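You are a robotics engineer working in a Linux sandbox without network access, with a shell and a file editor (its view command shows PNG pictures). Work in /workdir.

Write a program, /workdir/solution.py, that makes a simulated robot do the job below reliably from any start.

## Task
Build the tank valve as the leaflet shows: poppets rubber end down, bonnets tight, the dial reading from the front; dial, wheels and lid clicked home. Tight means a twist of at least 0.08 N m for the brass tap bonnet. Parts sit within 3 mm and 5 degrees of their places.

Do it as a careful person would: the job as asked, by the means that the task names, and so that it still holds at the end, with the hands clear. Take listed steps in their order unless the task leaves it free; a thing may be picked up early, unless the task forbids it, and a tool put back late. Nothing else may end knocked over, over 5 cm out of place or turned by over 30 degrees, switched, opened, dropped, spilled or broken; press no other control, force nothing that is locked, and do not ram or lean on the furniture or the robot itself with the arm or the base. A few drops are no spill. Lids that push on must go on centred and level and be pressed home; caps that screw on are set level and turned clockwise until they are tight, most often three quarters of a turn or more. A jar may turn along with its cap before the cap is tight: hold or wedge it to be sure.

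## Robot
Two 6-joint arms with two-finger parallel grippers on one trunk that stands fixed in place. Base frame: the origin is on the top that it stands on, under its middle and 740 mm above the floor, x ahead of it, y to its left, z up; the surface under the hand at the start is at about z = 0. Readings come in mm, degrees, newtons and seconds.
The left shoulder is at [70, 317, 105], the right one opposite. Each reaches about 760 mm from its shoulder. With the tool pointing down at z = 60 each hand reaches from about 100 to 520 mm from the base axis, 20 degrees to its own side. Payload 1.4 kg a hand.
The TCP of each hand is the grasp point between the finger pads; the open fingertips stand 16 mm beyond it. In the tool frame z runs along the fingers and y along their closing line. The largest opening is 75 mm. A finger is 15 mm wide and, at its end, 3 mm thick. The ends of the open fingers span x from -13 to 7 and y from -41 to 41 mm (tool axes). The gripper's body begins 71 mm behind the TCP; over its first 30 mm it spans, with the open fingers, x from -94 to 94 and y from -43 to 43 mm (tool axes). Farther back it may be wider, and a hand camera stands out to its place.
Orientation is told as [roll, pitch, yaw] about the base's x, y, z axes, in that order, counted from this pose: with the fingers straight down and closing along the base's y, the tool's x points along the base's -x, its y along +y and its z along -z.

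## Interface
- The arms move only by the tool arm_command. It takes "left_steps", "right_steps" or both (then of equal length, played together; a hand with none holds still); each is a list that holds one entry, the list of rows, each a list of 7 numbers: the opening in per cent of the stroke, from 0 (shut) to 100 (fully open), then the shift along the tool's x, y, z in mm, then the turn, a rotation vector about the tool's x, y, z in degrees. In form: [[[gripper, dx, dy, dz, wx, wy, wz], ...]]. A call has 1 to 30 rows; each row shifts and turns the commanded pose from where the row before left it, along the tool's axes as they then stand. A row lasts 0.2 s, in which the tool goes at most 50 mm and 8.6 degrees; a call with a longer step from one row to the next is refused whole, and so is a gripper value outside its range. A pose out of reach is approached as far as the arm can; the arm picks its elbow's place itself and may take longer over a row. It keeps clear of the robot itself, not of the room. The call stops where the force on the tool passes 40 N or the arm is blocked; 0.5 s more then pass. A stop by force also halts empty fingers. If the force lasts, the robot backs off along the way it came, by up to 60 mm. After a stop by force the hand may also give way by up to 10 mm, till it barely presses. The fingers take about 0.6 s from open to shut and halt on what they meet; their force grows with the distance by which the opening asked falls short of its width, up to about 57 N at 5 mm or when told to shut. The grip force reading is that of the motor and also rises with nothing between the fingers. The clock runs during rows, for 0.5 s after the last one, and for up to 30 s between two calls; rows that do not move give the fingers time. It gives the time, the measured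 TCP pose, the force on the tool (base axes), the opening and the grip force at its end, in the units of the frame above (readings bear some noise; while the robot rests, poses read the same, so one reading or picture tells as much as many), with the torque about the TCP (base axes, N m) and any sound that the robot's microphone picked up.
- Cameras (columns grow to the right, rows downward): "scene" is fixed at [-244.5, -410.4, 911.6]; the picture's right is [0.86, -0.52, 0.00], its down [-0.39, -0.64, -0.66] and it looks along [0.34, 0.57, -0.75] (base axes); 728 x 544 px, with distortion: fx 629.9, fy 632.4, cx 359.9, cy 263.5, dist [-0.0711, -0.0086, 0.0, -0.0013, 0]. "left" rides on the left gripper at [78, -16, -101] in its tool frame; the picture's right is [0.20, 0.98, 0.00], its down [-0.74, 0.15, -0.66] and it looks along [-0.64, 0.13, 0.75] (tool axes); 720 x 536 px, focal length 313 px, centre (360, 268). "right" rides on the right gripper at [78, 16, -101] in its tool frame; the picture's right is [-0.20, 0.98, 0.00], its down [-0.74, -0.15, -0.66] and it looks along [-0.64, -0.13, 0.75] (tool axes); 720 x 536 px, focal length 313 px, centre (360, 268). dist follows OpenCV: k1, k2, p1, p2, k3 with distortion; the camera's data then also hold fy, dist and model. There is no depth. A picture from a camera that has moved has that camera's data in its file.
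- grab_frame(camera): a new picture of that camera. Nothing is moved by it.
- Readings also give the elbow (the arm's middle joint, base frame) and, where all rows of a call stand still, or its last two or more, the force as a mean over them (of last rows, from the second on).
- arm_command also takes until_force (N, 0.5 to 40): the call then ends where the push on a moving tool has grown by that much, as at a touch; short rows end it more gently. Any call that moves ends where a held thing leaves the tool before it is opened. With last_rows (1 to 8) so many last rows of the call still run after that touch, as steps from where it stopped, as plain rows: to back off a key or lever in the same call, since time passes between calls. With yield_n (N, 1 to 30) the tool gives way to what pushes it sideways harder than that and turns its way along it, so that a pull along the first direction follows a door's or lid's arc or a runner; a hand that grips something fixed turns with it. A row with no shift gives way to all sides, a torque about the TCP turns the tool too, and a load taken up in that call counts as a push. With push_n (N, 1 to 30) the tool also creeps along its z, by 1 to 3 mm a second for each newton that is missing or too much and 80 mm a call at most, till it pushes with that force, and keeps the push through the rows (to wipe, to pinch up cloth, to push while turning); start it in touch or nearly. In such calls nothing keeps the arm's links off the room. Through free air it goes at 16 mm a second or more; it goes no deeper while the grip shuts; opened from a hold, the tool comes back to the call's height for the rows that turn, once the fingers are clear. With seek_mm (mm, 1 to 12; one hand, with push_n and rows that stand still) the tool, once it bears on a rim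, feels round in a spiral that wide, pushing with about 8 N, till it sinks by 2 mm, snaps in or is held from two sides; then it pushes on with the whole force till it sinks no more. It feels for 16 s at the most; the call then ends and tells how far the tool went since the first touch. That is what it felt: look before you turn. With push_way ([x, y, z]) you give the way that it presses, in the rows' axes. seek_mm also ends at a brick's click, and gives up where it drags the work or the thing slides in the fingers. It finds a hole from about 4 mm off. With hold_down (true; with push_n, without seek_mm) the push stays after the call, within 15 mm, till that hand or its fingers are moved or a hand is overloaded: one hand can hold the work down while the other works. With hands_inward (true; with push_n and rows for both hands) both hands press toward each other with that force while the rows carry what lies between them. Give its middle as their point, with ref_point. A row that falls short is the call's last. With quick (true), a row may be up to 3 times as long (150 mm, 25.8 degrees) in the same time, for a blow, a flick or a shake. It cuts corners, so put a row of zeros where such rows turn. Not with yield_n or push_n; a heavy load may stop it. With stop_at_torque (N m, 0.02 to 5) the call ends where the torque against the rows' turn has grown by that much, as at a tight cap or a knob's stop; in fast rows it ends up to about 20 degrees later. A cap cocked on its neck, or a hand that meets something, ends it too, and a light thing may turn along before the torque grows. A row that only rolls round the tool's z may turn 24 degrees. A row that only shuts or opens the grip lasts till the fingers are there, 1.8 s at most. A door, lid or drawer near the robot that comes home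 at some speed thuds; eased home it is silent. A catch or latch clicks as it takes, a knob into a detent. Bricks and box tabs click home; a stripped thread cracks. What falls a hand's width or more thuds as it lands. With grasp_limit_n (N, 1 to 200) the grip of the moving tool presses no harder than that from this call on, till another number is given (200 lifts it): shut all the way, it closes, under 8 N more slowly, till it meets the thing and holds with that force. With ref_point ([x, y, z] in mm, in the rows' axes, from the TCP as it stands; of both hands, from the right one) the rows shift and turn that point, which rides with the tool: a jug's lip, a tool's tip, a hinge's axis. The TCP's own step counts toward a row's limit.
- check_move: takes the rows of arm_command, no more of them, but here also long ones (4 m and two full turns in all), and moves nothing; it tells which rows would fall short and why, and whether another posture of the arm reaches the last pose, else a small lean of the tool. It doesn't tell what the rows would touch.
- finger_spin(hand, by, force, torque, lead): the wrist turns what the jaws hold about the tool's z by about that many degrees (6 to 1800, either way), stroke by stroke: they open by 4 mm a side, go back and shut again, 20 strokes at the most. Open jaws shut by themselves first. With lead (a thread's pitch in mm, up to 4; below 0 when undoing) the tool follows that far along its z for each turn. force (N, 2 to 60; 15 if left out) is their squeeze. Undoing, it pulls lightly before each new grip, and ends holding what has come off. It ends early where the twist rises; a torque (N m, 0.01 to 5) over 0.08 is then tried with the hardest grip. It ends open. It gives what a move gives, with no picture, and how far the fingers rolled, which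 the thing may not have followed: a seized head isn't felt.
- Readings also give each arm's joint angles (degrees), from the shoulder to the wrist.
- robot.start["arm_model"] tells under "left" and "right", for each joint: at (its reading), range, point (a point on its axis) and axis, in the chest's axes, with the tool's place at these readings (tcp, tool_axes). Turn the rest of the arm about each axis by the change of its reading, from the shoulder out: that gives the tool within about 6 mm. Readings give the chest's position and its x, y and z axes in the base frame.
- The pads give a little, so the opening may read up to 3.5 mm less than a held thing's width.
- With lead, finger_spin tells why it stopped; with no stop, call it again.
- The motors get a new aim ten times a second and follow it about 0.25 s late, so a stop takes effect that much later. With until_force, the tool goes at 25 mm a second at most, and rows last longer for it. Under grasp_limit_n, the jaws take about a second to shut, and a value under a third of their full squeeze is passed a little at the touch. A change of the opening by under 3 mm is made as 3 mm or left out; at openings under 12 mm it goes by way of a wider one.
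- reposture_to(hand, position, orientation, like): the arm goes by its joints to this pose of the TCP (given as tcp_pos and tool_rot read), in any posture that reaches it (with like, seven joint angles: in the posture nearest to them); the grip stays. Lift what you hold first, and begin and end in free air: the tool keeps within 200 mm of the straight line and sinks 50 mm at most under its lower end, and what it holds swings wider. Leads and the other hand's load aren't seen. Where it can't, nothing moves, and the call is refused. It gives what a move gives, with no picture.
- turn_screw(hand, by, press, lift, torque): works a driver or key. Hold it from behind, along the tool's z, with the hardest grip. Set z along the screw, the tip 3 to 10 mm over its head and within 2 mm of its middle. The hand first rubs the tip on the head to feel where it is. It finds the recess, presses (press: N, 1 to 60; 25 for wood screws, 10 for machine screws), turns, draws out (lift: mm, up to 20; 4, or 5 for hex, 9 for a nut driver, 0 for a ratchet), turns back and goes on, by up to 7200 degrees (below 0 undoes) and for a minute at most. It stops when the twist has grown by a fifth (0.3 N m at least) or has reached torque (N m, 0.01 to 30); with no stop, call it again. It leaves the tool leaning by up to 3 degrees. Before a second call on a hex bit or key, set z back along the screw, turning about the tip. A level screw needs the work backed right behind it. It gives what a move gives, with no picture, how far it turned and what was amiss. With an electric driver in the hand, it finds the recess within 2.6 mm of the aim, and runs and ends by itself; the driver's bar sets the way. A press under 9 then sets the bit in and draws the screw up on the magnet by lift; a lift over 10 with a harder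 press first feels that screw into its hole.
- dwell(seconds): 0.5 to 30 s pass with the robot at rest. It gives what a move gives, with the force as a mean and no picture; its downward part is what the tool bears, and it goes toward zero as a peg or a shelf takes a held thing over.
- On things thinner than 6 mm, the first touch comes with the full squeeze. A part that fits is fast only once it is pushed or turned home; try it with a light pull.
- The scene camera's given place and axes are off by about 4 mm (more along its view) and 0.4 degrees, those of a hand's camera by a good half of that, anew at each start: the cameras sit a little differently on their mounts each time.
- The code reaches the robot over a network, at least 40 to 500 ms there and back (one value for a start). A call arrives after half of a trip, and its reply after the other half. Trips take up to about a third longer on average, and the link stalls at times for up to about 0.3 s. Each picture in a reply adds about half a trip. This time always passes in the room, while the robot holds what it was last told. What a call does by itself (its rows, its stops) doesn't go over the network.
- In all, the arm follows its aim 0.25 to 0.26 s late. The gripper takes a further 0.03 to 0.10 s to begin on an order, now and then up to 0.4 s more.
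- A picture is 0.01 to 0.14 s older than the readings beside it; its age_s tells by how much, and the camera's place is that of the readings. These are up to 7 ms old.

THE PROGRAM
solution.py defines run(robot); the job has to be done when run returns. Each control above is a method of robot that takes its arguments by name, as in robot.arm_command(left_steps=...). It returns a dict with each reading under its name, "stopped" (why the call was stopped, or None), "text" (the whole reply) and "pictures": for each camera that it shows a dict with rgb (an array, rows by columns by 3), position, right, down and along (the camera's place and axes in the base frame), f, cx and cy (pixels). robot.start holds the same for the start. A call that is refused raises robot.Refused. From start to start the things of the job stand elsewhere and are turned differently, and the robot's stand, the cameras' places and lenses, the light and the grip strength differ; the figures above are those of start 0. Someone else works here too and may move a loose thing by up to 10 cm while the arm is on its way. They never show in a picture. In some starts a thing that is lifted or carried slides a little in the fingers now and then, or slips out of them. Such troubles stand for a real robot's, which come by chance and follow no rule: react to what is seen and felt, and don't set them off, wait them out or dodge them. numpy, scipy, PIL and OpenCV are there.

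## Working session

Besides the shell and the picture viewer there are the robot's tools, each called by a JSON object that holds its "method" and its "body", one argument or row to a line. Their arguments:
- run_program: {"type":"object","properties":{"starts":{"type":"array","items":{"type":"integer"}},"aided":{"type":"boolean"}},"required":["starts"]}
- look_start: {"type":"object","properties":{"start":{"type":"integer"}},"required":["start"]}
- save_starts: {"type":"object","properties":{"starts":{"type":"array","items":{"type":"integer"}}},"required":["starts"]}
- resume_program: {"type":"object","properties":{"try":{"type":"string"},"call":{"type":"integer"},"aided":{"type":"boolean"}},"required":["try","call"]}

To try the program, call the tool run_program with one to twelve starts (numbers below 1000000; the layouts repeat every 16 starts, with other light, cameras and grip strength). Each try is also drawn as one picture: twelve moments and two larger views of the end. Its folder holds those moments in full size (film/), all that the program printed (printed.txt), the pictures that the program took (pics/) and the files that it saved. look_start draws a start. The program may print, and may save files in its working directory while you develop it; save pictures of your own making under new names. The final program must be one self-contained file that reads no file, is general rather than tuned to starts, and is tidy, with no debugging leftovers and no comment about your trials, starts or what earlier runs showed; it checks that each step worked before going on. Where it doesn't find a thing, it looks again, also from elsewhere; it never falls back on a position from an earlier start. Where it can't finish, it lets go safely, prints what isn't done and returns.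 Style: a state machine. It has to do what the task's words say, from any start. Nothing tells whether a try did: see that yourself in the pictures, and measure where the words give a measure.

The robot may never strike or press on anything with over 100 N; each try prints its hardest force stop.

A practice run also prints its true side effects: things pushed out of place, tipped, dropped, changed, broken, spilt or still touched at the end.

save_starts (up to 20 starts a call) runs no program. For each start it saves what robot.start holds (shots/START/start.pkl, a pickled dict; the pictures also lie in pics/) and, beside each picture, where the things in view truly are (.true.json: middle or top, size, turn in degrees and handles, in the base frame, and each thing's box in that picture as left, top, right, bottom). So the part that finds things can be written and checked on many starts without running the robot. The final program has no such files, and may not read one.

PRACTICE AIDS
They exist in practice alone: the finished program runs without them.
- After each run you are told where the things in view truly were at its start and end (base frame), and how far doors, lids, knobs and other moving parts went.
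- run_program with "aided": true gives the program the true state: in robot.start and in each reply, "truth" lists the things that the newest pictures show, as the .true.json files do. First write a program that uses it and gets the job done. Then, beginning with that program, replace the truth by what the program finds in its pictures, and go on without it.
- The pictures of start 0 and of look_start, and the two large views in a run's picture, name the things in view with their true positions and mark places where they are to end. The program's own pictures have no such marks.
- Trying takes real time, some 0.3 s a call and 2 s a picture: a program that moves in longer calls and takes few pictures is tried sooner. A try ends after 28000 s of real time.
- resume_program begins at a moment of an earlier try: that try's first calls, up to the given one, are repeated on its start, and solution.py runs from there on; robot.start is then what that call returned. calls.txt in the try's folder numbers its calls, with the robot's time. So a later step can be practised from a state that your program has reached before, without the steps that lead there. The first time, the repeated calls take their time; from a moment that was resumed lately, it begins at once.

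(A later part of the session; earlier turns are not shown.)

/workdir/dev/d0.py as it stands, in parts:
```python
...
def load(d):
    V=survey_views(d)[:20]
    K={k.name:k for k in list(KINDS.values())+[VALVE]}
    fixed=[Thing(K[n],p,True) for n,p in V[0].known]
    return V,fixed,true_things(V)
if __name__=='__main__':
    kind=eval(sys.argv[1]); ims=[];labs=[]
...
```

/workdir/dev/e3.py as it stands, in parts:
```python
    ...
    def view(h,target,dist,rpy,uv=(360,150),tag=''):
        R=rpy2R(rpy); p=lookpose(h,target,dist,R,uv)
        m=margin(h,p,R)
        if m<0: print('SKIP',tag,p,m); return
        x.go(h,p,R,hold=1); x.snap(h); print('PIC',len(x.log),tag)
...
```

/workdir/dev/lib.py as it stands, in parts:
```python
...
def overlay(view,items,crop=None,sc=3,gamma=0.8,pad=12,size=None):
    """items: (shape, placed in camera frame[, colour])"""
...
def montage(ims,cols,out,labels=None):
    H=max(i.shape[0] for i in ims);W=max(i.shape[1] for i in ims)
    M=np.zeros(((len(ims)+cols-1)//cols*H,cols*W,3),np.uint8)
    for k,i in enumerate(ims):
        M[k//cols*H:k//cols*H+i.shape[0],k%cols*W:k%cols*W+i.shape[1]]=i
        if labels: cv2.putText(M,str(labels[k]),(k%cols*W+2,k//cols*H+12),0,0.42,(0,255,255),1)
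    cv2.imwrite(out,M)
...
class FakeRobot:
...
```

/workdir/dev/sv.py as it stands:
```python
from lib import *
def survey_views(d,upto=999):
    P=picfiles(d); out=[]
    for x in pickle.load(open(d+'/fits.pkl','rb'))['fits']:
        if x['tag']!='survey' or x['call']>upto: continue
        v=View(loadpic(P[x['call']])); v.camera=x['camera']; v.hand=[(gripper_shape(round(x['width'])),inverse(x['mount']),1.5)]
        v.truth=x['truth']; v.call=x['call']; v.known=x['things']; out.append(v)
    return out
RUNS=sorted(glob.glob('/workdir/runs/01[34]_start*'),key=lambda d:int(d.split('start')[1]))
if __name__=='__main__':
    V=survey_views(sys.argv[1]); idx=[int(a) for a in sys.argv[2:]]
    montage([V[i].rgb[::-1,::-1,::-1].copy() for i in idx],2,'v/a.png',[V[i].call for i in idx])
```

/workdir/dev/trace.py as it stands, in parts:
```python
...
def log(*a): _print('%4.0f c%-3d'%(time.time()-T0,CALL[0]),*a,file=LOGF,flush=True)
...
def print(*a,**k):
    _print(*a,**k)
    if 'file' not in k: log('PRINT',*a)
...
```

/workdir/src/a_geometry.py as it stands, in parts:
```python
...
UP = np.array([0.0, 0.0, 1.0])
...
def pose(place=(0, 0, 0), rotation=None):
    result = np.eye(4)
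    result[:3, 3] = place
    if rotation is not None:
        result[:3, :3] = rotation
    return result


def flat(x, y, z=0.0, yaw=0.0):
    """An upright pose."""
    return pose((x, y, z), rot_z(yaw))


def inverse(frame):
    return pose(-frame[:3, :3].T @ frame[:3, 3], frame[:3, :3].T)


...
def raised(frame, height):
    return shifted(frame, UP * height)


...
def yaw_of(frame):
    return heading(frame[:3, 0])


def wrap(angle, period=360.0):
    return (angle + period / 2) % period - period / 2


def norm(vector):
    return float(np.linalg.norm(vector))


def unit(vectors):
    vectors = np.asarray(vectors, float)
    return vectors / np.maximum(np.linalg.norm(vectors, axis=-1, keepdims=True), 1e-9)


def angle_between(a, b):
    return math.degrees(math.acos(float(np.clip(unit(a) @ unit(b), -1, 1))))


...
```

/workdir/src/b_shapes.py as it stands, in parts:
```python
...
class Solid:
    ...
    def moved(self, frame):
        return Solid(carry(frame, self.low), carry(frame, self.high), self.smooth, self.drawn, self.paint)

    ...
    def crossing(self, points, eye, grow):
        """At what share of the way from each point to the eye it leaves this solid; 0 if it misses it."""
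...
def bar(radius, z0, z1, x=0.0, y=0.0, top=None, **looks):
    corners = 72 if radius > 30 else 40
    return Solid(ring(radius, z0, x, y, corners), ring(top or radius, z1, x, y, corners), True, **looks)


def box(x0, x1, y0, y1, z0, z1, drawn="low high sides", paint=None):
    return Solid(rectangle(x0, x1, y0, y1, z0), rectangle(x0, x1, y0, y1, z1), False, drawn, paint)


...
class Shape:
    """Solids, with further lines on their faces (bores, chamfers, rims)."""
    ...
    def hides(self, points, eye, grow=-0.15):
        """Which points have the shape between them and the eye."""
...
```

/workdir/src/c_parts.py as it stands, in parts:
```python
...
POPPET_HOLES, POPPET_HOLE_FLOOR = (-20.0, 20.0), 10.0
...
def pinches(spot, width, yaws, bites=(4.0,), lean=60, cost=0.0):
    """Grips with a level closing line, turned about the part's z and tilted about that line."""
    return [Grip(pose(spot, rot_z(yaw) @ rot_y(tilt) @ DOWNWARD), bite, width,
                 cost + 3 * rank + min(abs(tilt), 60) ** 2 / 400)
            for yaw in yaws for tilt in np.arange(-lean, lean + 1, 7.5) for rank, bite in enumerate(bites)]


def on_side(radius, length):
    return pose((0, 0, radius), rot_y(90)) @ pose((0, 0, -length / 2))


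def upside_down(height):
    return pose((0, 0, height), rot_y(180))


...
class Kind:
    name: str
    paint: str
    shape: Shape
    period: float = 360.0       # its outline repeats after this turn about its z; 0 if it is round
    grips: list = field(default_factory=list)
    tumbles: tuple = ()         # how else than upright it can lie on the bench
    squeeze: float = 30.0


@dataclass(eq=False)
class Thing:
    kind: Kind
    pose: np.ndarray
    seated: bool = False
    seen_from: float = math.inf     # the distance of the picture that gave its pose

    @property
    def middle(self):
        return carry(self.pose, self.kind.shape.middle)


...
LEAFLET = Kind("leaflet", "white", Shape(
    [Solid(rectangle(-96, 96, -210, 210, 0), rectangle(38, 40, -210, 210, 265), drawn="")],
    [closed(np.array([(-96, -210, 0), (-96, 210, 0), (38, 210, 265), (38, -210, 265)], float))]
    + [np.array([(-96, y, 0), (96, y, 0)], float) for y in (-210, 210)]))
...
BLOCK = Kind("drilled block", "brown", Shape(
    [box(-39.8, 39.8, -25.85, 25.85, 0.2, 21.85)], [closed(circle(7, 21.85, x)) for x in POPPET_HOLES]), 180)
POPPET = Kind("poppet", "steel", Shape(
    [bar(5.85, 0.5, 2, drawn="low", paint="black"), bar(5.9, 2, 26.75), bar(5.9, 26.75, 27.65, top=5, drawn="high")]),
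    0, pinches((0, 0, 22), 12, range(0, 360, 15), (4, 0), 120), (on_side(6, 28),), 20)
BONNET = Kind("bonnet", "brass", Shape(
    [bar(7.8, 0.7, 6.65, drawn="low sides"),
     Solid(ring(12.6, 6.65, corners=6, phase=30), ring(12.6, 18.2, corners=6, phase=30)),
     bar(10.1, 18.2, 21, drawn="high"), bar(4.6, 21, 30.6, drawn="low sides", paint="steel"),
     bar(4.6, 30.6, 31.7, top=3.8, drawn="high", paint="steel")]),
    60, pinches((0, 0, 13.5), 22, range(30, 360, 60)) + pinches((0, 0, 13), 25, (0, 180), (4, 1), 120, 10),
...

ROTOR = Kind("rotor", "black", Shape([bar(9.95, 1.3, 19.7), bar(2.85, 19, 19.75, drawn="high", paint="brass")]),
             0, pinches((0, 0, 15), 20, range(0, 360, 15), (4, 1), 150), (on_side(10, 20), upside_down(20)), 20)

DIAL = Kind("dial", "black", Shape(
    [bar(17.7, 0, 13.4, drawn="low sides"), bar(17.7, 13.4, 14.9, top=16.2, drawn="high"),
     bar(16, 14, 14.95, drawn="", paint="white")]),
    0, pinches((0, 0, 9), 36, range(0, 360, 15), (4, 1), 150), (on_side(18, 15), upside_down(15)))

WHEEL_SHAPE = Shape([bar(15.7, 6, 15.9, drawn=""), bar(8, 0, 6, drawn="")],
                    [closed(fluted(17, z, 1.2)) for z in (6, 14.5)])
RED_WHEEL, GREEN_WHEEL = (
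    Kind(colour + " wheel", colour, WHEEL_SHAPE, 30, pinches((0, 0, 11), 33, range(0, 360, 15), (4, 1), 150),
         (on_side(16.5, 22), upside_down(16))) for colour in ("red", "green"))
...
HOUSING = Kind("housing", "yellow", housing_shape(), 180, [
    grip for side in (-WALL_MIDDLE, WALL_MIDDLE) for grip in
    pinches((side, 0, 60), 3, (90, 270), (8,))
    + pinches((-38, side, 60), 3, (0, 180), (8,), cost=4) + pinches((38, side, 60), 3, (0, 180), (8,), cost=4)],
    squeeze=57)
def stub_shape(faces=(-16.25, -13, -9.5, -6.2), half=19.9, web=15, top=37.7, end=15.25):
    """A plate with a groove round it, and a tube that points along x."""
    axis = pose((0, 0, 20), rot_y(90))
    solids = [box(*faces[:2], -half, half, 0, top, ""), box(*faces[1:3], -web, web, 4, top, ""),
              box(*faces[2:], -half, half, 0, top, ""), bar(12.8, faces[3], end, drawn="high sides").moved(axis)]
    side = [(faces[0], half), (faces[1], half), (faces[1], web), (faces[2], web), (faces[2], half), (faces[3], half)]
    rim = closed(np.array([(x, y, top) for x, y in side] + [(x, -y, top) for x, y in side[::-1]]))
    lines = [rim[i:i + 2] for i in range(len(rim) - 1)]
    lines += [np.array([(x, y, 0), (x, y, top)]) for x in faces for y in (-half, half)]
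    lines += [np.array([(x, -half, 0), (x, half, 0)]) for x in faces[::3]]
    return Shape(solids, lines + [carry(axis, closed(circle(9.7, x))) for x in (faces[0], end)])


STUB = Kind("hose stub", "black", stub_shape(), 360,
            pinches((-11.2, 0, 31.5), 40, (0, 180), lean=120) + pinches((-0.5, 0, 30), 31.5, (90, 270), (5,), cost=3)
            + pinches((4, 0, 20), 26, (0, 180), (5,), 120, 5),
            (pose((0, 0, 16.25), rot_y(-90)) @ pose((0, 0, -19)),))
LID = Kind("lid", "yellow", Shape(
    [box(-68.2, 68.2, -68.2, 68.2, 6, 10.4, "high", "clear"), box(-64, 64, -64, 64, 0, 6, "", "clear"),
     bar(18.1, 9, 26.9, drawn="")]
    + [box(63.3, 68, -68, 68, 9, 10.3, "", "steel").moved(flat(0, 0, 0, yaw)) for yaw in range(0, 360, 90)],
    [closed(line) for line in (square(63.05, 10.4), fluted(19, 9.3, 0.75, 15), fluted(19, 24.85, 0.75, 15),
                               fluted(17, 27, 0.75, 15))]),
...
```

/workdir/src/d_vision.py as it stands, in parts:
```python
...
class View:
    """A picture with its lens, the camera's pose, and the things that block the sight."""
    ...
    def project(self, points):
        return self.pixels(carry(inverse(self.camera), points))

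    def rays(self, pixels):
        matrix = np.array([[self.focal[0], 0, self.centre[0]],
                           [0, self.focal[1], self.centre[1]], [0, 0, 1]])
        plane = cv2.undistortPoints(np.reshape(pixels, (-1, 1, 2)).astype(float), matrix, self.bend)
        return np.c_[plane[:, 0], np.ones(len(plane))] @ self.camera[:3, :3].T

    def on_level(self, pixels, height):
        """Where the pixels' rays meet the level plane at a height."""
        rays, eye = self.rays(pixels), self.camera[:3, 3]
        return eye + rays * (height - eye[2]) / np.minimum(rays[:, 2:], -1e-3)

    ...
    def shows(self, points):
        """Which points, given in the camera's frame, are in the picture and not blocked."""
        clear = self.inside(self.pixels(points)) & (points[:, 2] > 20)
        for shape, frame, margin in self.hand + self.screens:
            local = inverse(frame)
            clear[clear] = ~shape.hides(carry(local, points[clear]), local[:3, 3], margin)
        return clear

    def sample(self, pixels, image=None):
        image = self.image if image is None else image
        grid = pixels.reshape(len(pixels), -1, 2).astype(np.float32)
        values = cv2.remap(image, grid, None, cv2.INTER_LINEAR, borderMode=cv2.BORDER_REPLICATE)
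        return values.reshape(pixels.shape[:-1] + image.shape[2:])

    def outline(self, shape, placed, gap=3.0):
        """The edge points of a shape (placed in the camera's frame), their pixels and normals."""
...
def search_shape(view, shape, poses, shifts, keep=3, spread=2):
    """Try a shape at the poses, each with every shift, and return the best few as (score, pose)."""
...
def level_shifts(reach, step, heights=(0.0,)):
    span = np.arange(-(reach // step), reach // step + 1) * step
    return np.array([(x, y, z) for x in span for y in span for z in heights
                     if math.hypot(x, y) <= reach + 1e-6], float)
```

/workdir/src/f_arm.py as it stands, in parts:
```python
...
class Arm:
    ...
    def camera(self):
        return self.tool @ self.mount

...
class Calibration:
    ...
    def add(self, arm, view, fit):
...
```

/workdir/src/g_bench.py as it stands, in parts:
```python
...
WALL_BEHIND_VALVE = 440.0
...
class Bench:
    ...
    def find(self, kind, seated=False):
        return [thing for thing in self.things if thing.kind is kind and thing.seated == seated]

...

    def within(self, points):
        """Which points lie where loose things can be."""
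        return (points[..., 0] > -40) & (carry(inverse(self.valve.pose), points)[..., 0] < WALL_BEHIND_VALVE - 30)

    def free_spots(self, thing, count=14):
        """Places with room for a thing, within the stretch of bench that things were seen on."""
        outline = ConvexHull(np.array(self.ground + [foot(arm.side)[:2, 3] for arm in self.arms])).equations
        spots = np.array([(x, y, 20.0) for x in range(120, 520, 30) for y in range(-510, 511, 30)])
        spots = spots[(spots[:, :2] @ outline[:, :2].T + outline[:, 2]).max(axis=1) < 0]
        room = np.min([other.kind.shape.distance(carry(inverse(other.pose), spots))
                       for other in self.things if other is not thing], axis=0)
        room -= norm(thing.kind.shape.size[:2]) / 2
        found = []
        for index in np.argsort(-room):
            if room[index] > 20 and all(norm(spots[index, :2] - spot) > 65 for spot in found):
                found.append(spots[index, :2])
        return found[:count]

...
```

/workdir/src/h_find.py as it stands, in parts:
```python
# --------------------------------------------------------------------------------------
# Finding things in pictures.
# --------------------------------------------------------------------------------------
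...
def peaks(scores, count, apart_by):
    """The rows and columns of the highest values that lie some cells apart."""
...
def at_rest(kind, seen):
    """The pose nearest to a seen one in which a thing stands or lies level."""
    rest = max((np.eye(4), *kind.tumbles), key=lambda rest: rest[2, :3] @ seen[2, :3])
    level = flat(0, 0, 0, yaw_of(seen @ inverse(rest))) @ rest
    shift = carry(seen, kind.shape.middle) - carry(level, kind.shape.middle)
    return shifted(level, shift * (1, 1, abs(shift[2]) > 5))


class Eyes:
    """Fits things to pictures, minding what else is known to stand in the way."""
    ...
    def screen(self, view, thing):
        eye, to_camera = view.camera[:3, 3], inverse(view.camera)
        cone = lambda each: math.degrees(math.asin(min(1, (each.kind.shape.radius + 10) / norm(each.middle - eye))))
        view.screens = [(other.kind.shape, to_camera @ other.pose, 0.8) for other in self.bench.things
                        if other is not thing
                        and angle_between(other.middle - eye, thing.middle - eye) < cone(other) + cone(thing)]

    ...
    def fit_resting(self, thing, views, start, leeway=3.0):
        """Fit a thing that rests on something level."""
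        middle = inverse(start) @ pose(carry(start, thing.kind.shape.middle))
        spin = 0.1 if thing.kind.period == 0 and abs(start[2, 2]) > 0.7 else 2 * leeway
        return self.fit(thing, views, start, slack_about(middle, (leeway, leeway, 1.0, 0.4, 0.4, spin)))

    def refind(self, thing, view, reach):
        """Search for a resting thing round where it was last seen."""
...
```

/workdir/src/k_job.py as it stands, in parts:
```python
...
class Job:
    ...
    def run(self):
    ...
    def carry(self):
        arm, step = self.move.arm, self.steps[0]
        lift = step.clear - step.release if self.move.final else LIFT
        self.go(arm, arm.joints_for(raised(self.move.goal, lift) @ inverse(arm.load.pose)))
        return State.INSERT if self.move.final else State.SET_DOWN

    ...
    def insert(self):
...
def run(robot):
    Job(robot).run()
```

View /workdir/v/a.png

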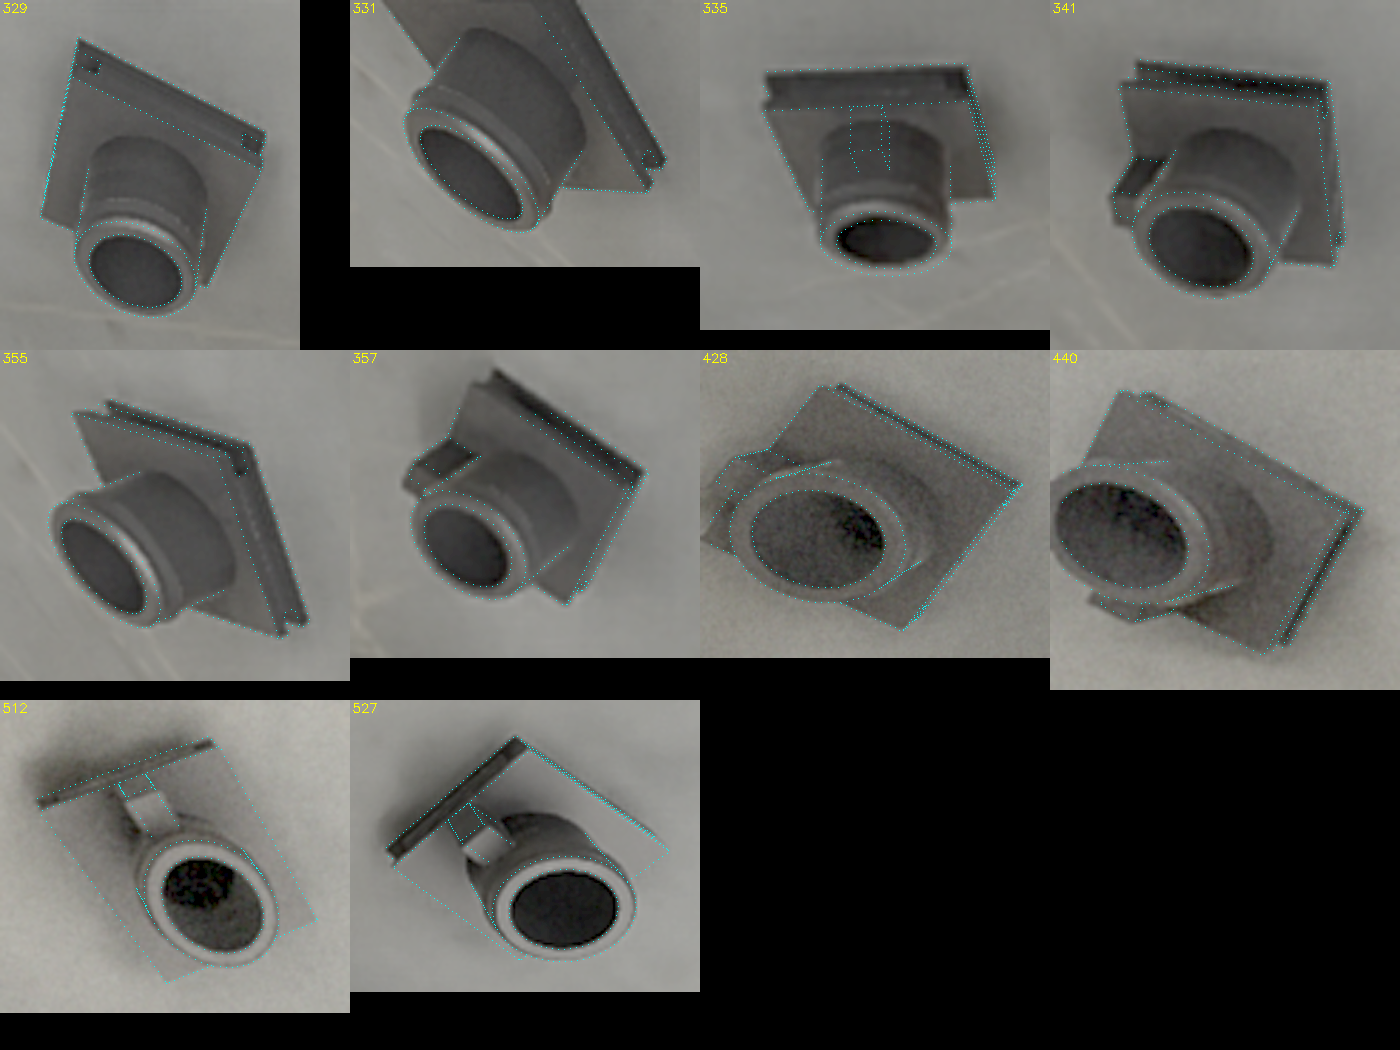

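```bash
cd /workdir && python3 - <<'E'
p='src/c_parts.py'; s=open(p).read()
s=s.replace('''ROTOR = Kind("rotor", "black", Shape([bar(9.95, 1.3, 19.7), bar(2.85, 19, 19.75, drawn="high", paint="brass")]),
             0, pinches((0, 0, 15), 20, range(0, 360, 15), (4, 1), 150), (on_side(10, 20), upside_down(20)), 20)''',
'''ROTOR = Kind("rotor", "black", Shape([bar(9.95, 0.5, 19.7), bar(2.85, 0.4, 19.8, drawn="low high", paint="gleam")]),
             0, pinches((0, 0, 15), 20, range(0, 360, 15), (4, 1), 150), (on_side(10, 20),), 20)''')
s=s.replace('''bar(12.8, faces[3], end, drawn="high sides").moved(axis)]''','''bar(12.8, faces[3], end, drawn="high sides").moved(axis),
              box(faces[3], 5.8, -3, 3, 0, 7.6)]''')
s=s.replace('''bar(8, 0, 6, drawn="")],''','''bar(8, 0, 6, drawn="low sides")],''')
s=s.replace('''    seen_from: float = math.inf     # the distance of the picture that gave its pose
''','''    doubt: float = 0.0      # how far it may be from that pose
''')
s=s.replace('''    squeeze: float = 30.0

''','''    squeeze: float = 30.0

    @property
    def rests(self):
        return (np.eye(4), *self.tumbles)

''')
open(p,'w').write(s)
p='src/h_find.py'; s=open(p).read()
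s=s.replace("max((np.eye(4), *kind.tumbles), key","max(kind.rests, key")
open(p,'w').write(s)
p='src/g_bench.py'; s=open(p).read()
i=s.index("    def within(self"); j=s.index("    def free_spots")
s=s[:i]+'''    def within(self, points):
        """Which points lie where loose things can be: before the wall, and not behind the leaflet."""
        inside = carry(inverse(self.valve.pose), points)[..., 0] < WALL_BEHIND_VALVE - 20
        for leaflet in self.find(LEAFLET, seated=True):
            x, y, _ = np.moveaxis(carry(inverse(leaflet.pose), points), -1, 0)
            inside &= (x < -95) | (np.abs(y) > 205)
        return inside

'''+s[j:]
open(p,'w').write(s)
E
cat > src/h_spot.py <<'E'

# --------------------------------------------------------------------------------------
# Telling loose things by their paint and their outline.
# --------------------------------------------------------------------------------------

# The least and the most of three tones: brightness, red over green, and green over blue,
# as logarithms, and less those of the bench.
PAINTS = {
    "bench": ((-0.35, -0.04, -0.05), (0.25, 0.06, 0.08)),
    "black": ((-9, -0.08, -0.1), (-0.35, 0.08, 0.08)),
    "white": ((0.3, -0.15, -0.1), (9, 0.12, 0.15)),
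    "steel": ((-9, -0.05, -0.05), (9, 0.14, 0.16)),
    "brown": ((-9, 0.15, 0.12), (0.2, 0.32, 0.33)),
    "brass": ((-9, 0.11, 0.28), (9, 0.35, 0.8)),
    "gleam": ((-0.3, -0.05, 0.16), (9, 0.35, 0.8)),
    "yellow": ((-9, 0.12, 0.8), (9, 0.42, 9)),
    "red": ((-9, 0.55, -0.1), (9, 9, 0.3)),
    "green": ((-9, -9, 0), (9, -0.3, 0.6))}
COARSEST = 2.1                  # mm a pixel; beyond this a picture tells nothing
SURE, LIKELY = 0.52, 0.36       # scores at which a thing counts as seen, or as worth a closer look
CELL = 4
CELLS = np.stack(np.meshgrid(np.arange(-20, 880, CELL), np.arange(-900, 901, CELL), [15.0]), -1)[:, :, 0]


def painted(tones, paint):
    """How well tones agree with a paint, from 0 to 1."""
    low, high = np.array(PAINTS[paint], np.float32)
    share = np.clip(1 - (np.maximum(low - tones, tones - high) / (0.25, 0.08, 0.14)).max(axis=-1), 0, 1)
    return share * np.clip(np.abs(tones[..., 0]) / 0.2, 0, 1) if paint == "steel" else share


def doubt_from(eye, points):
    """How far off the place of a thing on the bench may be when it is seen from the eye."""
    return np.sum((points - eye) ** 2, axis=-1) / np.maximum(eye[2] - points[..., 2], 20) / 70


class Spotter:
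    def __init__(self, bench, eyes):
        self.bench, self.eyes = bench, eyes

    def open_sight(self, view, points):
        """Which points are near enough, and are hidden by no known thing."""
        to_camera = inverse(view.camera)
        view.screens = [(thing.kind.shape, to_camera @ thing.pose, 3.0) for thing in self.bench.things]
        local = carry(to_camera, points)
        shown = self.bench.within(points) & (np.linalg.norm(local, axis=-1) < COARSEST * view.focal[0])
        shown[shown] = view.shows(local[shown])
        return shown

    def tones(self, view):
        if view.tones is None:
            red, green, blue = np.moveaxis(np.log(view.image + 10), 2, 0)
            tones, size = np.dstack([(red + green + blue) / 3, red - green, green - blue]), red.shape[::-1]
            pixels = np.stack(np.meshgrid(np.arange(4, size[0], 8), np.arange(4, size[1], 8)), axis=-1)
            coarse = cv2.resize(tones, pixels.shape[1::-1], interpolation=cv2.INTER_AREA)
            bare = self.open_sight(view, view.on_level(pixels, 0).reshape(coarse.shape))
            usual = np.array([4.7, 0.02, 0.07])
            bare &= np.abs(coarse - usual)[..., 1:].max(axis=2) < 0.13
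            if bare.sum() > 50:
                usual = np.median(coarse[bare], axis=0)
            levels = (np.where(bare, coarse[..., 0], usual[0]) * 45).astype(np.uint8)
            tones[..., 0] -= cv2.resize(cv2.GaussianBlur(cv2.medianBlur(levels, 21) / 45, (0, 0), 2), size)
            tones[..., 1:] -= usual[1:]
            view.tones = tones
        return view.tones

    def patches(self, view, kind, shown):
        """Spots over those cells that the picture shows, where it has a blot of a kind's paint."""
        points = CELLS * (1, 1, 0.65 * kind.shape.size[2] / CELLS[0, 0, 2])
        shares = np.zeros(shown.shape, np.float32)
        shares[shown] = painted(view.sample(view.project(points), self.tones(view))[shown], kind.paint)
        radius = (19 if kind is LID else min(kind.shape.size[:2]) / 2) / CELL
        blots = np.subtract(*(cv2.GaussianBlur(shares, (0, 0), spread * radius + 0.5) for spread in (0.6, 2.0)))
        return [points[spot] for spot in peaks(blots, 3, round(2.5 * radius) + 3) if blots[spot] > 0.12]

    def likeness(self, thing, view):
        """How much of a thing is in sight, and how well the picture has its paints and bare bench round it."""
        shape, placed = thing.kind.shape, inverse(view.camera) @ thing.pose
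        tones, eye = self.tones(view), inverse(placed)[:3, 3]
        self.eyes.screen(view, thing)
        corners = view.pixels(carry(placed, shape.middle + (shape.corners - shape.middle) * 1.5))
        pixels = np.stack(np.meshgrid(*np.linspace(corners.min(0), corners.max(0), 50).T), -1).reshape(-1, 2)
        behind = eye + unit(view.rays(pixels)) @ thing.pose[:3, :3] * (norm(eye - shape.middle) + shape.radius)
        solids = [solid for solid in shape.solids if solid.paint != "clear"]
        shares = np.array([solid.crossing(behind, eye, 0.0) for solid in solids])
        paints = np.array([solid.paint or thing.kind.paint for solid in solids])[shares.argmax(axis=0)]
        shares = shares.max(axis=0)
        shown = view.shows(carry(placed, behind + (eye - behind) * shares[:, None]))
        inside, around = shown & (shares > 0), shown & shape.hides(behind, eye, 6.0) & ~shape.hides(behind, eye, 2.0)
        if not inside.any():
            return 0.0, 0.0
        tones = view.sample(pixels[None], tones)[0]
        groups = [painted(tones[inside & (paints == paint)], paint) for paint in sorted(set(paints[inside]))]
        within = np.average([group.mean() for group in groups], weights=[len(group) ** 0.5 for group in groups])
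        bare = (painted(tones[around], "bench").sum() + 4) / (around.sum() + 5)
        return inside.sum() / np.sum(shares > 0), math.sqrt(within * bare)

    def identify(self, kind, view, spot, rests, reach):
        """The score and the pose of the thing of a kind near a spot that suits the picture best.

        The first of the rests is the likeliest one.
        """
        eye, best = view.camera[:3, 3], (0.0, None)
        shifts = level_shifts(reach, max(2 * norm(spot - eye) / view.focal[0], reach / 16))
        for rank, rest in enumerate(rests):
            odds = 0.88 if rank else 1.0
            middle = carry(rest, kind.shape.middle)
            place = eye + (spot - eye) * (middle[2] - eye[2]) / (spot[2] - eye[2])
            period = kind.period if abs(rest[2, 2]) > 0.99 else 360
            turns = np.arange(0, period, min(15, 400 / kind.shape.radius, period / 4)) if period else [0]
            poses = [flat(*place, yaw) @ pose(-middle) @ rest for yaw in turns]
            self.eyes.screen(view, Thing(kind, poses[0]))
            for promise, start in search_shape(view, kind.shape, poses, shifts, keep=3):
                if (promise + 0.25) * odds > max(best[0], 0.55):
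                    fit = self.eyes.fit_resting(Thing(kind, start), [view], start)
                    in_sight, likeness = self.likeness(Thing(kind, fit.pose), view)
                    score = odds * fit.quality * likeness * min(1, in_sight / 0.5) * fit.points / (fit.points + 10)
                    best = max(best, (score, fit.pose), key=lambda each: each[0])
        return best

    def candidates(self, view, kind, shown):
        """Scores and poses of things of a kind that the picture may show."""
        for block in self.bench.find(BLOCK) if kind is POPPET else ():
            for x in POPPET_HOLES:
                rest = pose(UP * POPPET_HOLE_FLOOR)
                yield self.identify(kind, view, carry(block.pose @ flat(x, 0) @ rest, kind.shape.middle), [rest], 5)
        for spot in self.patches(view, kind, shown):
            yield self.identify(kind, view, spot, kind.rests, 10 + 0.45 * kind.shape.radius)

    def discover(self, view, wanted):
        """Add what the picture shows well of the things wanted. Returns places where more may be."""
        leads, shown = [], self.open_sight(view, CELLS)
        for kind, count in wanted.items():
            for score, seen in sorted(self.candidates(view, kind, shown), key=lambda each: -each[0]):
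                if score < LIKELY:
                    break
                thing = Thing(kind, at_rest(kind, seen))
                thing.doubt = doubt_from(view.camera[:3, 3], thing.middle)
                if any(norm(other.middle - thing.middle) < 25 for other in self.bench.things):
                    continue
                if score > SURE and thing.doubt < 9 and count:
                    self.bench.things.append(thing)
                    shown, count = self.open_sight(view, CELLS), count - 1
                else:
                    leads.append((score, thing))
        return leads
E
cat > dev/d6.py <<'E'
"""whole discover pipeline on the stored views"""
from d0 import *
from multiprocessing import Pool
NEED={HOUSING:1,LID:1,BLOCK:1,DIAL:1,RED_WHEEL:1,GREEN_WHEEL:1,BONNET:2,STUB:2,ROTOR:1,POPPET:2}
def go(d):
    V,fixed,T=load(d); b=Bench([]); b.things+=fixed; b.valve=fixed[0]; E=Eyes(b); S=Spotter(b,E); out=[]; t0=time.time(); FL=[]; TL=set()
    def rep(th):
        same=[t for t in T if t.kind is th.kind]; near=min(same,key=lambda t:norm(t.middle-th.middle),default=None)
        if near is None: return 999,0,0,None
        per=th.kind.period if near.pose[2,2]>.9 else 360
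        return norm(near.middle-th.middle),angle_between(near.pose[:3,2],th.pose[:3,2]),wrap(yaw_of(th.pose)-yaw_of(near.pose),per) if per and th.kind is not DIAL and near.pose[2,2]>.9 else 0,near
    sv=View(FakeRobot(int(d.split('start')[1])).start['pictures']['scene']); sv.call=0
    for v in [sv]+V:
        n=len(b.things)
        leads=S.discover(v,{k:c-len(b.find(k)) for k,c in NEED.items() if c>len(b.find(k))})
        for th in b.things[n:]:
            e,a,y,near=rep(th)
            if e>7 or a>10 or abs(y)>7: out.append(f'   c{v.call} BAD {th.kind.name} err {e:.0f} tilt {a:.0f} yaw {y:.0f} doubt {th.doubt:.1f} at {th.middle}')
        for sc,th in leads:
            e,a,y,near=rep(th)
            if e>30: FL.append(f'c{v.call}:{th.kind.name}:{sc:.2f}')
            else: TL.add(near)
    miss=[t.kind.name+('+' if t in TL else '') for t in T if not any(x.kind is t.kind and norm(x.middle-t.middle)<20 for x in b.things)]
    return '\n'.join([f'{d[-8:]} {time.time()-t0:.0f}s missing {miss} false leads {FL}']+out)
if __name__=='__main__':
    with Pool(2) as p:
        for o in p.imap(go,[RUNS[int(a)] for a in sys.argv[1:]] or RUNS): print(o,flush=True)
E
time OMP_NUM_THREADS=1 timeout 570 python3 dev/d6.py
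```

```text
4_start0 78s missing ['poppet', 'poppet', 'bonnet+', 'lid+'] false leads ['c0:dial:0.40', 'c0:dial:0.39', 'c0:dial:0.38', 'c7:poppet:0.38', 'c9:poppet:0.44', 'c18:dial:0.42', 'c18:dial:0.37', 'c18:hose stub:0.40', 'c33:hose stub:0.43', 'c35:poppet:0.40', 'c38:dial:0.38', 'c42:poppet:0.40']
3_start1 72s missing ['hose stub+', 'poppet+'] false leads ['c0:hose stub:0.46', 'c7:dial:0.42', 'c7:rotor:0.38', 'c9:dial:0.39', 'c34:poppet:0.36', 'c34:poppet:0.36', 'c37:dial:0.42']
3_start2 77s missing ['poppet', 'dial+', 'lid+'] false leads ['c0:hose stub:0.42', 'c7:dial:0.44', 'c7:red wheel:0.42', 'c7:rotor:0.46', 'c7:rotor:0.42', 'c7:poppet:0.47', 'c9:dial:0.47', 'c13:poppet:0.39', 'c27:poppet:0.37', 'c35:poppet:0.38', 'c38:hose stub:0.38', 'c38:poppet:0.38', 'c46:dial:0.41', 'c46:poppet:0.49']
4_start3 69s missing ['poppet', 'housing+', 'dial+'] false leads ['c0:dial:0.40', 'c0:hose stub:0.38', 'c0:poppet:0.45', 'c7:red wheel:0.42', 'c19:dial:0.37', 'c26:dial:0.41', 'c43:poppet:0.37']
3_start4 76s missing ['poppet+', 'poppet+', 'housing+', 'dial+'] false leads ['c0:dial:0.41', 'c0:hose stub:0.43', 'c0:rotor:0.41', 'c0:poppet:0.47', 'c11:dial:0.38', 'c11:hose stub:0.43', 'c29:dial:0.39', 'c29:hose stub:0.49', 'c50:poppet:0.38']
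4_start5 74s missing ['poppet', 'hose stub+'] false leads ['c0:dial:0.39', 'c7:dial:0.37', 'c9:dial:0.44', 'c11:dial:0.38', 'c11:poppet:0.43', 'c13:rotor:0.37', 'c18:dial:0.40', 'c20:dial:0.40', 'c25:dial:0.41', 'c28:rotor:0.39', 'c32:rotor:0.38', 'c39:hose stub:0.44', 'c44:hose stub:0.36']
4_start6 69s missing ['poppet', 'lid+'] false leads ['c0:dial:0.39', 'c7:dial:0.43', 'c7:hose stub:0.41', 'c9:dial:0.44', 'c9:rotor:0.45', 'c9:poppet:0.48', 'c11:rotor:0.42', 'c13:poppet:0.51', 'c13:poppet:0.39', 'c24:poppet:0.38', 'c28:dial:0.37']
4_start7 61s missing ['poppet+', 'housing+', 'bonnet+', 'dial+'] false leads ['c0:hose stub:0.46', 'c0:hose stub:0.44', 'c7:dial:0.37', 'c7:rotor:0.37', 'c27:poppet:0.42', 'c27:poppet:0.40', 'c48:dial:0.44']
3_start8 70s missing ['poppet', 'dial+'] false leads ['c7:dial:0.38', 'c7:rotor:0.44', 'c15:poppet:0.38', 'c26:hose stub:0.36', 'c28:dial:0.40', 'c28:dial:0.38', 'c34:poppet:0.48', 'c37:dial:0.37']
4_start9 68s missing ['poppet', 'bonnet+'] false leads ['c0:dial:0.40', 'c0:hose stub:0.44', 'c7:dial:0.39', 'c13:rotor:0.39']
_start10 89s missing ['poppet', 'poppet', 'housing+', 'hose stub+', 'hose stub+', 'dial+'] false leads ['c0:dial:0.45', 'c0:poppet:0.43', 'c7:dial:0.42', 'c7:dial:0.38', 'c7:rotor:0.44', 'c7:rotor:0.43', 'c7:rotor:0.38', 'c7:poppet:0.45', 'c9:hose stub:0.42', 'c11:poppet:0.36', 'c14:dial:0.41', 'c14:poppet:0.40', 'c16:dial:0.40', 'c16:dial:0.38', 'c18:dial:0.39', 'c20:dial:0.42', 'c20:rotor:0.38', 'c20:rotor:0.37', 'c20:poppet:0.41', 'c23:dial:0.39', 'c23:poppet:0.42', 'c27:dial:0.37', 'c27:dial:0.37', 'c29:dial:0.42', 'c31:dial:0.40', 'c31:dial:0.40', 'c33:dial:0.42', 'c33:rotor:0.45', 'c33:poppet:0.49', 'c35:dial:0.41', 'c35:dial:0.40', 'c35:rotor:0.37', 'c35:poppet:0.42', 'c38:poppet:0.38']
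   c16 BAD hose stub err 22 tilt 0 yaw 180 doubt 8.4 at [ 633.11 -110.86   18.85]
_start11 74s missing ['rotor+', 'hose stub+', 'poppet'] false leads ['c0:poppet:0.56', 'c7:dial:0.43', 'c7:dial:0.37', 'c7:red wheel:0.37', 'c11:dial:0.44', 'c11:dial:0.38', 'c11:rotor:0.40', 'c13:rotor:0.42', 'c19:hose stub:0.41', 'c29:rotor:0.39', 'c33:hose stub:0.45', 'c43:rotor:0.38', 'c48:rotor:0.38']
_start12 69s missing ['poppet+', 'poppet', 'rotor+', 'hose stub+', 'green wheel+'] false leads ['c0:dial:0.39', 'c0:rotor:0.42', 'c17:rotor:0.38', 'c19:hose stub:0.37', 'c22:hose stub:0.36', 'c28:dial:0.38', 'c45:poppet:0.37']
   c28 BAD rotor err 615 tilt 90 yaw 0 doubt 4.1 at [ 148.89 -317.87   10.  ]
_start13 75s missing ['poppet+'] false leads ['c7:dial:0.40', 'c7:dial:0.37', 'c7:poppet:0.39', 'c13:dial:0.40', 'c17:dial:0.36', 'c19:dial:0.41', 'c26:hose stub:0.39', 'c28:dial:0.42', 'c30:poppet:0.36', 'c32:poppet:0.44', 'c37:dial:0.42', 'c37:dial:0.39', 'c39:poppet:0.43', 'c46:hose stub:0.38']
real	9m30.010s
user	0m0.459s
sys	0m0.100s
```

```bash
cd /workdir && cat > dev/d7.py <<'E'
from d0 import *
ims=[];labs=[]
for d in RUNS[1:9]:
    V,fixed,T=load(d); b=Bench([]); b.things+=fixed; b.valve=fixed[0]; E=Eyes(b); S=Spotter(b,E)
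    blk=[t for t in T if t.kind is BLOCK][0]; b.things.append(blk); n=0
    for v in V:
        if doubt_from(v.camera[:3,3],blk.middle)>9 or not S.open_sight(v,raised(blk.pose,45)[None,:3,3])[0]: continue
        blk.pose=E.refind(blk,v,15).pose; n+=1
        if n>3: break
        its=[(BLOCK.shape,inverse(v.camera)@blk.pose,(0,255,255))]; l=''
        for x in POPPET_HOLES:
            rest=pose(UP*10); spot=carry(blk.pose@flat(x,0)@rest,POPPET.shape.middle); there=any(t.kind is POPPET and norm(t.middle-spot)<12 for t in T)
            sc,p=S.identify(POPPET,v,spot,[rest],5)
            f=E.fit_resting(Thing(POPPET,blk.pose@flat(x,0)@rest),[v],blk.pose@flat(x,0)@rest)
            print(d[-6:],v.call,there,'%.2f'%sc,'q %.2f'%f.quality,f.points,np.array(S.likeness(Thing(POPPET,f.pose),v)))
            its.append((POPPET.shape,inverse(v.camera)@f.pose)); l+=' %.2f'%sc
        v.screens=[]; ims.append(overlay(v,its,size=240)[::-1,::-1]); labs.append(l)
montage(ims,6,'v/a.png',labs)
E
time OMP_NUM_THREADS=1 python3 dev/d7.py
```

```text
start1 9 True 0.39 q 0.63 51 [0.78 0.72]
start1 9 False 0.11 q 0.38 51 [0.8  0.21]
start1 45 True 0.05 q 0.82 38 [0.71 0.09]
start1 45 False 0.00 q 0.25 36 [0.69 0.02]
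start2 9 True 0.37 q 0.85 43 [0.67 0.53]
start2 9 False 0.01 q 0.29 43 [0.67 0.12]
start2 11 True 0.30 q 0.75 49 [0.69 0.49]
start2 11 False 0.00 q 0.32 48 [0.67 0.01]
start2 52 True 0.00 q 0.00 0 [0.22 0.09]
start2 52 False 0.18 q 0.22 44 [0.76 0.25]
start3 9 True 0.34 q 0.53 54 [0.82 0.75]
start3 9 False 0.12 q 0.58 50 [0.85 0.25]
start3 15 True 0.29 q 0.64 62 [0.71 0.47]
start3 15 False 0.19 q 0.16 66 [0.72 0.28]
start4 7 True 0.00 q 0.00 0 [0. 0.]
start4 7 True 0.40 q 0.84 59 [0.7  0.55]
start4 34 True 0.41 q 0.82 39 [0.66 0.63]
start4 34 True 0.42 q 0.81 42 [0.67 0.64]
start5 9 True 0.00 q 0.00 0 [0.21 0.2 ]
start5 9 False 0.13 q 0.41 55 [0.85 0.46]
start5 13 True 0.41 q 0.78 44 [0.64 0.63]
start5 13 False 0.12 q 0.25 47 [0.65 0.42]
start6 9 True 0.25 q 0.58 43 [0.62 0.68]
start6 9 False 0.07 q 0.31 43 [0.62 0.31]
start6 11 True 0.42 q 0.79 53 [0.66 0.64]
start6 11 False 0.06 q 0.37 51 [0.66 0.21]
start6 13 True 0.47 q 0.83 45 [0.91 0.73]
start6 13 False 0.06 q 0.55 62 [0.84 0.12]
start7 7 True 0.32 q 0.69 56 [0.69 0.55]
start7 7 False 0.00 q 0.19 58 [0.69 0.01]
start7 34 True 0.40 q 0.80 39 [0.66 0.63]
start7 34 False 0.01 q 0.29 43 [0.66 0.03]
start7 36 True 0.41 q 0.82 45 [0.64 0.63]
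start7 36 False 0.04 q 0.19 47 [0.65 0.23]
start8 9 True 0.37 q 0.77 46 [0.64 0.59]
start8 9 False 0.05 q 0.33 46 [0.64 0.2 ]
start8 26 True 0.37 q 0.84 36 [0.67 0.55]
start8 26 False 0.02 q 0.39 40 [0.68 0.05]
start8 34 True 0.39 q 0.77 49 [0.68 0.6 ]
start8 34 False 0.03 q 0.19 51 [0.67 0.16]
real	0m11.896s
user	0m10.834s
sys	0m0.853s
```

View /workdir/v/a.png

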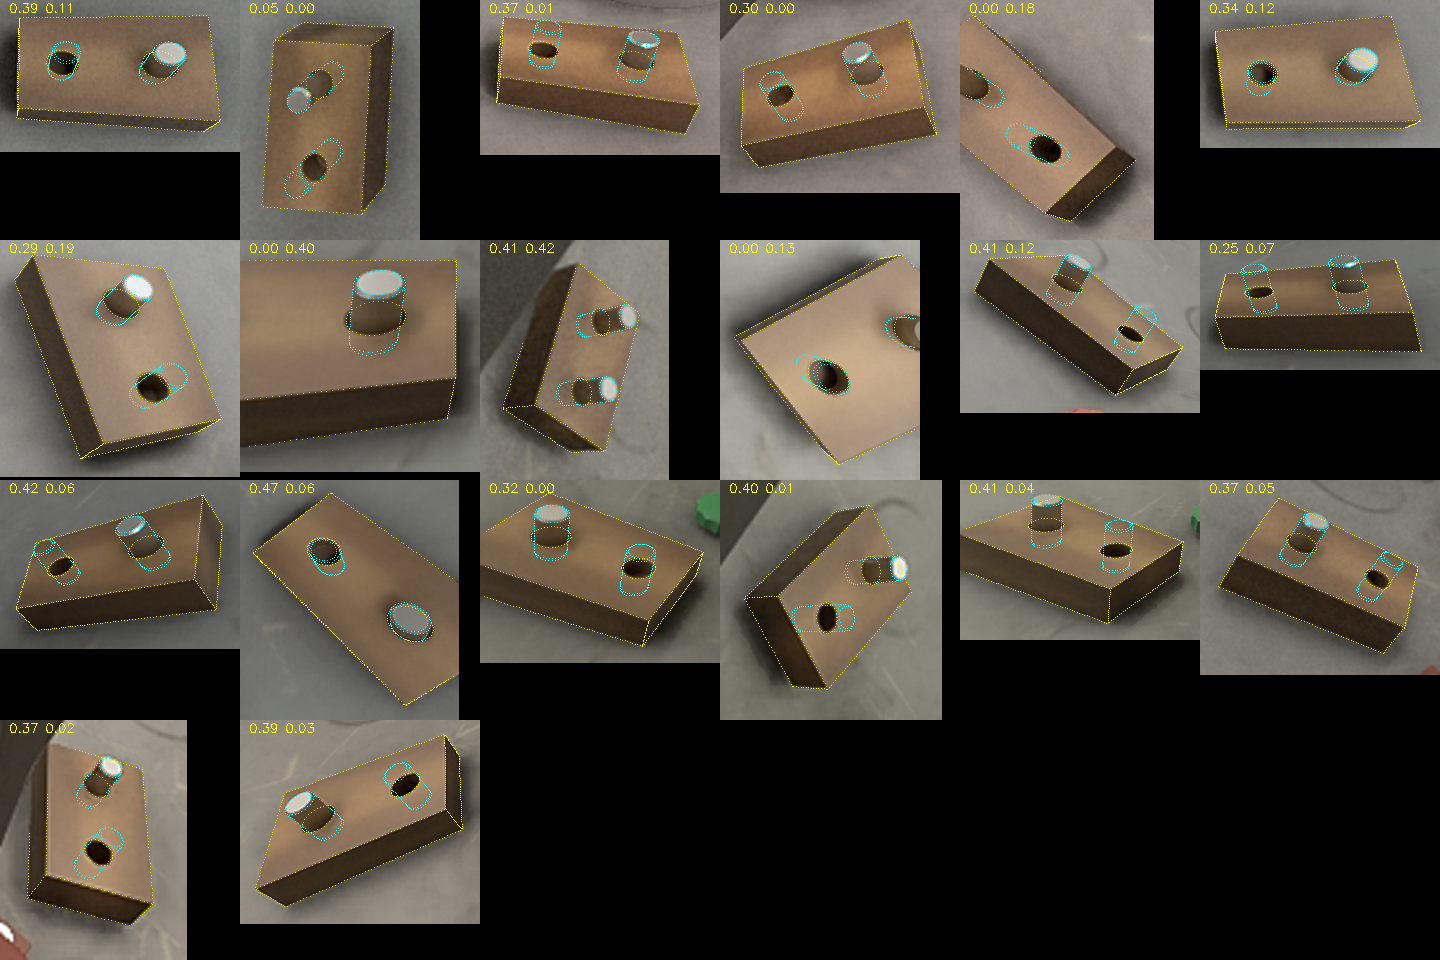

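```bash
cd /workdir && python3 - <<'E'
p='src/c_parts.py'; s=open(p).read()
s=s.replace('bar(5.9, 2, 26.75), bar(5.9','bar(5.9, 2, 26.75, paint="mirror"),\n     bar(5.9')
s=s.replace('drawn="low sides", paint="steel")','drawn="low sides", paint="mirror")')
open(p,'w').write(s)
p='src/h_spot.py'; s=open(p).read()
s=s.replace('''    "steel": ((-9, -0.05, -0.05), (9, 0.14, 0.16)),''','''    "steel": ((-9, -0.05, -0.05), (9, 0.09, 0.11)),
    "mirror": ((-9, -0.05, -0.05), (9, 0.3, 0.4)),''')
s=s.replace('''        within = np.average([group.mean() for group in groups], weights=[len(group) ** 0.5 for group in groups])
''','''        within = math.exp(np.average([math.log(0.03 + 0.97 * group.mean()) for group in groups],
                                     weights=[math.sqrt(len(group)) for group in groups]))
''')
s=s.replace('''        self.bench, self.eyes = bench, eyes
''','''        self.bench, self.eyes = bench, eyes
        self.upset = {BONNET}       # kinds that are looked for in every way that they can lie

    def rests(self, kind):
        return kind.rests if kind in self.upset else kind.rests[:1]
''')
s=s.replace("spot, kind.rests, 10 +","spot, self.rests(kind), 10 +")
s=s.replace("odds = 0.88 if rank else 1.0","odds = 0.93 if rank else 1.0")
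open(p,'w').write(s)
E
OMP_NUM_THREADS=1 python3 dev/d7.py | awk '{print $3,$4}' | sort | tr '\n' ' '
cat > /tmp/prof.py <<'E'
import sys; sys.path.insert(0,'/workdir/dev'); sys.argv=['x']
import cProfile,pstats
from d6 import *
cProfile.run('print(go(RUNS[3]))','/tmp/p.out'); pstats.Stats('/tmp/p.out').sort_stats('cumtime').print_stats(22)
E
OMP_NUM_THREADS=1 python3 /tmp/prof.py | cut -c1-200
```

```text
False 0.01 False 0.02 False 0.02 False 0.03 False 0.03 False 0.04 False 0.06 False 0.08 False 0.12 False 0.13 False 0.14 False 0.15 False 0.16 False 0.17 False 0.17 False 0.19 False 0.19 False 0.21 True 0.00 True 0.00 True 0.00 True 0.08 True 0.32 True 0.39 True 0.40 True 0.41 True 0.47 True 0.47 True 0.50 True 0.52 True 0.54 True 0.54 True 0.56 True 0.58 True 0.59 True 0.59 True 0.60 True 0.61 True 0.62 True 0.63 4_start3 50s missing ['poppet', 'housing+', 'dial+'] false leads ['c0:hose stub:0.38', 'c0:poppet:0.44', 'c43:poppet:0.36']
Sun Dec 27 07:11:41 2026    /tmp/p.out

         18874342 function calls (18824173 primitive calls) in 50.589 seconds

   Ordered by: cumulative time
   List reduced from 428 to 22 due to restriction <22>

   ncalls  tottime  percall  cumtime  percall filename:lineno(function)
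        1    0.000    0.000   50.594   50.594 {built-in method builtins.exec}
        1    0.003    0.003   50.594   50.594 <string>:1(<module>)
        1    0.001    0.001   50.591   50.591 /workdir/dev/d6.py:5(go)
       21    0.002    0.000   50.250    2.393 /workdir/src/h_spot.py:136(discover)
23917/178    0.023    0.000   46.663    0.262 {built-in method builtins.sorted}
      400    0.005    0.000   46.661    0.117 /workdir/src/h_spot.py:127(candidates)
      290    0.048    0.000   45.086    0.155 /workdir/src/h_spot.py:104(identify)
     6012    0.208    0.000   22.687    0.004 /workdir/src/d_vision.py:66(outline)
    24868    2.091    0.000   22.474    0.001 /workdir/src/b_shapes.py:120(hides)
      332    2.430    0.007   21.444    0.065 /workdir/src/d_vision.py:160(search_shape)
   168568   12.190    0.000   21.010    0.000 /workdir/src/b_shapes.py:71(crossing)
     6701    0.265    0.000   17.928    0.003 /workdir/src/d_vision.py:52(shows)
     6012    0.148    0.000   13.846    0.002 /workdir/src/b_shapes.py:132(edges)
      588    0.007    0.000   12.124    0.021 /workdir/src/h_find.py:111(fit_resting)
      588    0.004    0.000   12.006    0.020 /workdir/src/h_find.py:102(fit)
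      588    0.414    0.001   11.569    0.020 /workdir/src/d_vision.py:105(fit_shape)
      588    0.180    0.000   11.192    0.019 /workdir/src/h_spot.py:81(likeness)
  1164780   10.699    0.000   10.699    0.000 {method 'reduce' of 'numpy.ufunc' objects}
     6012    2.407    0.000    9.111    0.002 /workdir/src/b_shapes.py:95(dots_along)
       52    0.030    0.001    3.921    0.075 /workdir/src/h_spot.py:46(open_sight)
   175314    0.090    0.000    3.608    0.000 {method 'max' of 'numpy.ndarray' objects}
    36876    3.490    0.000    3.607    0.000 /workdir/src/d_vision.py:22(pixels)
```

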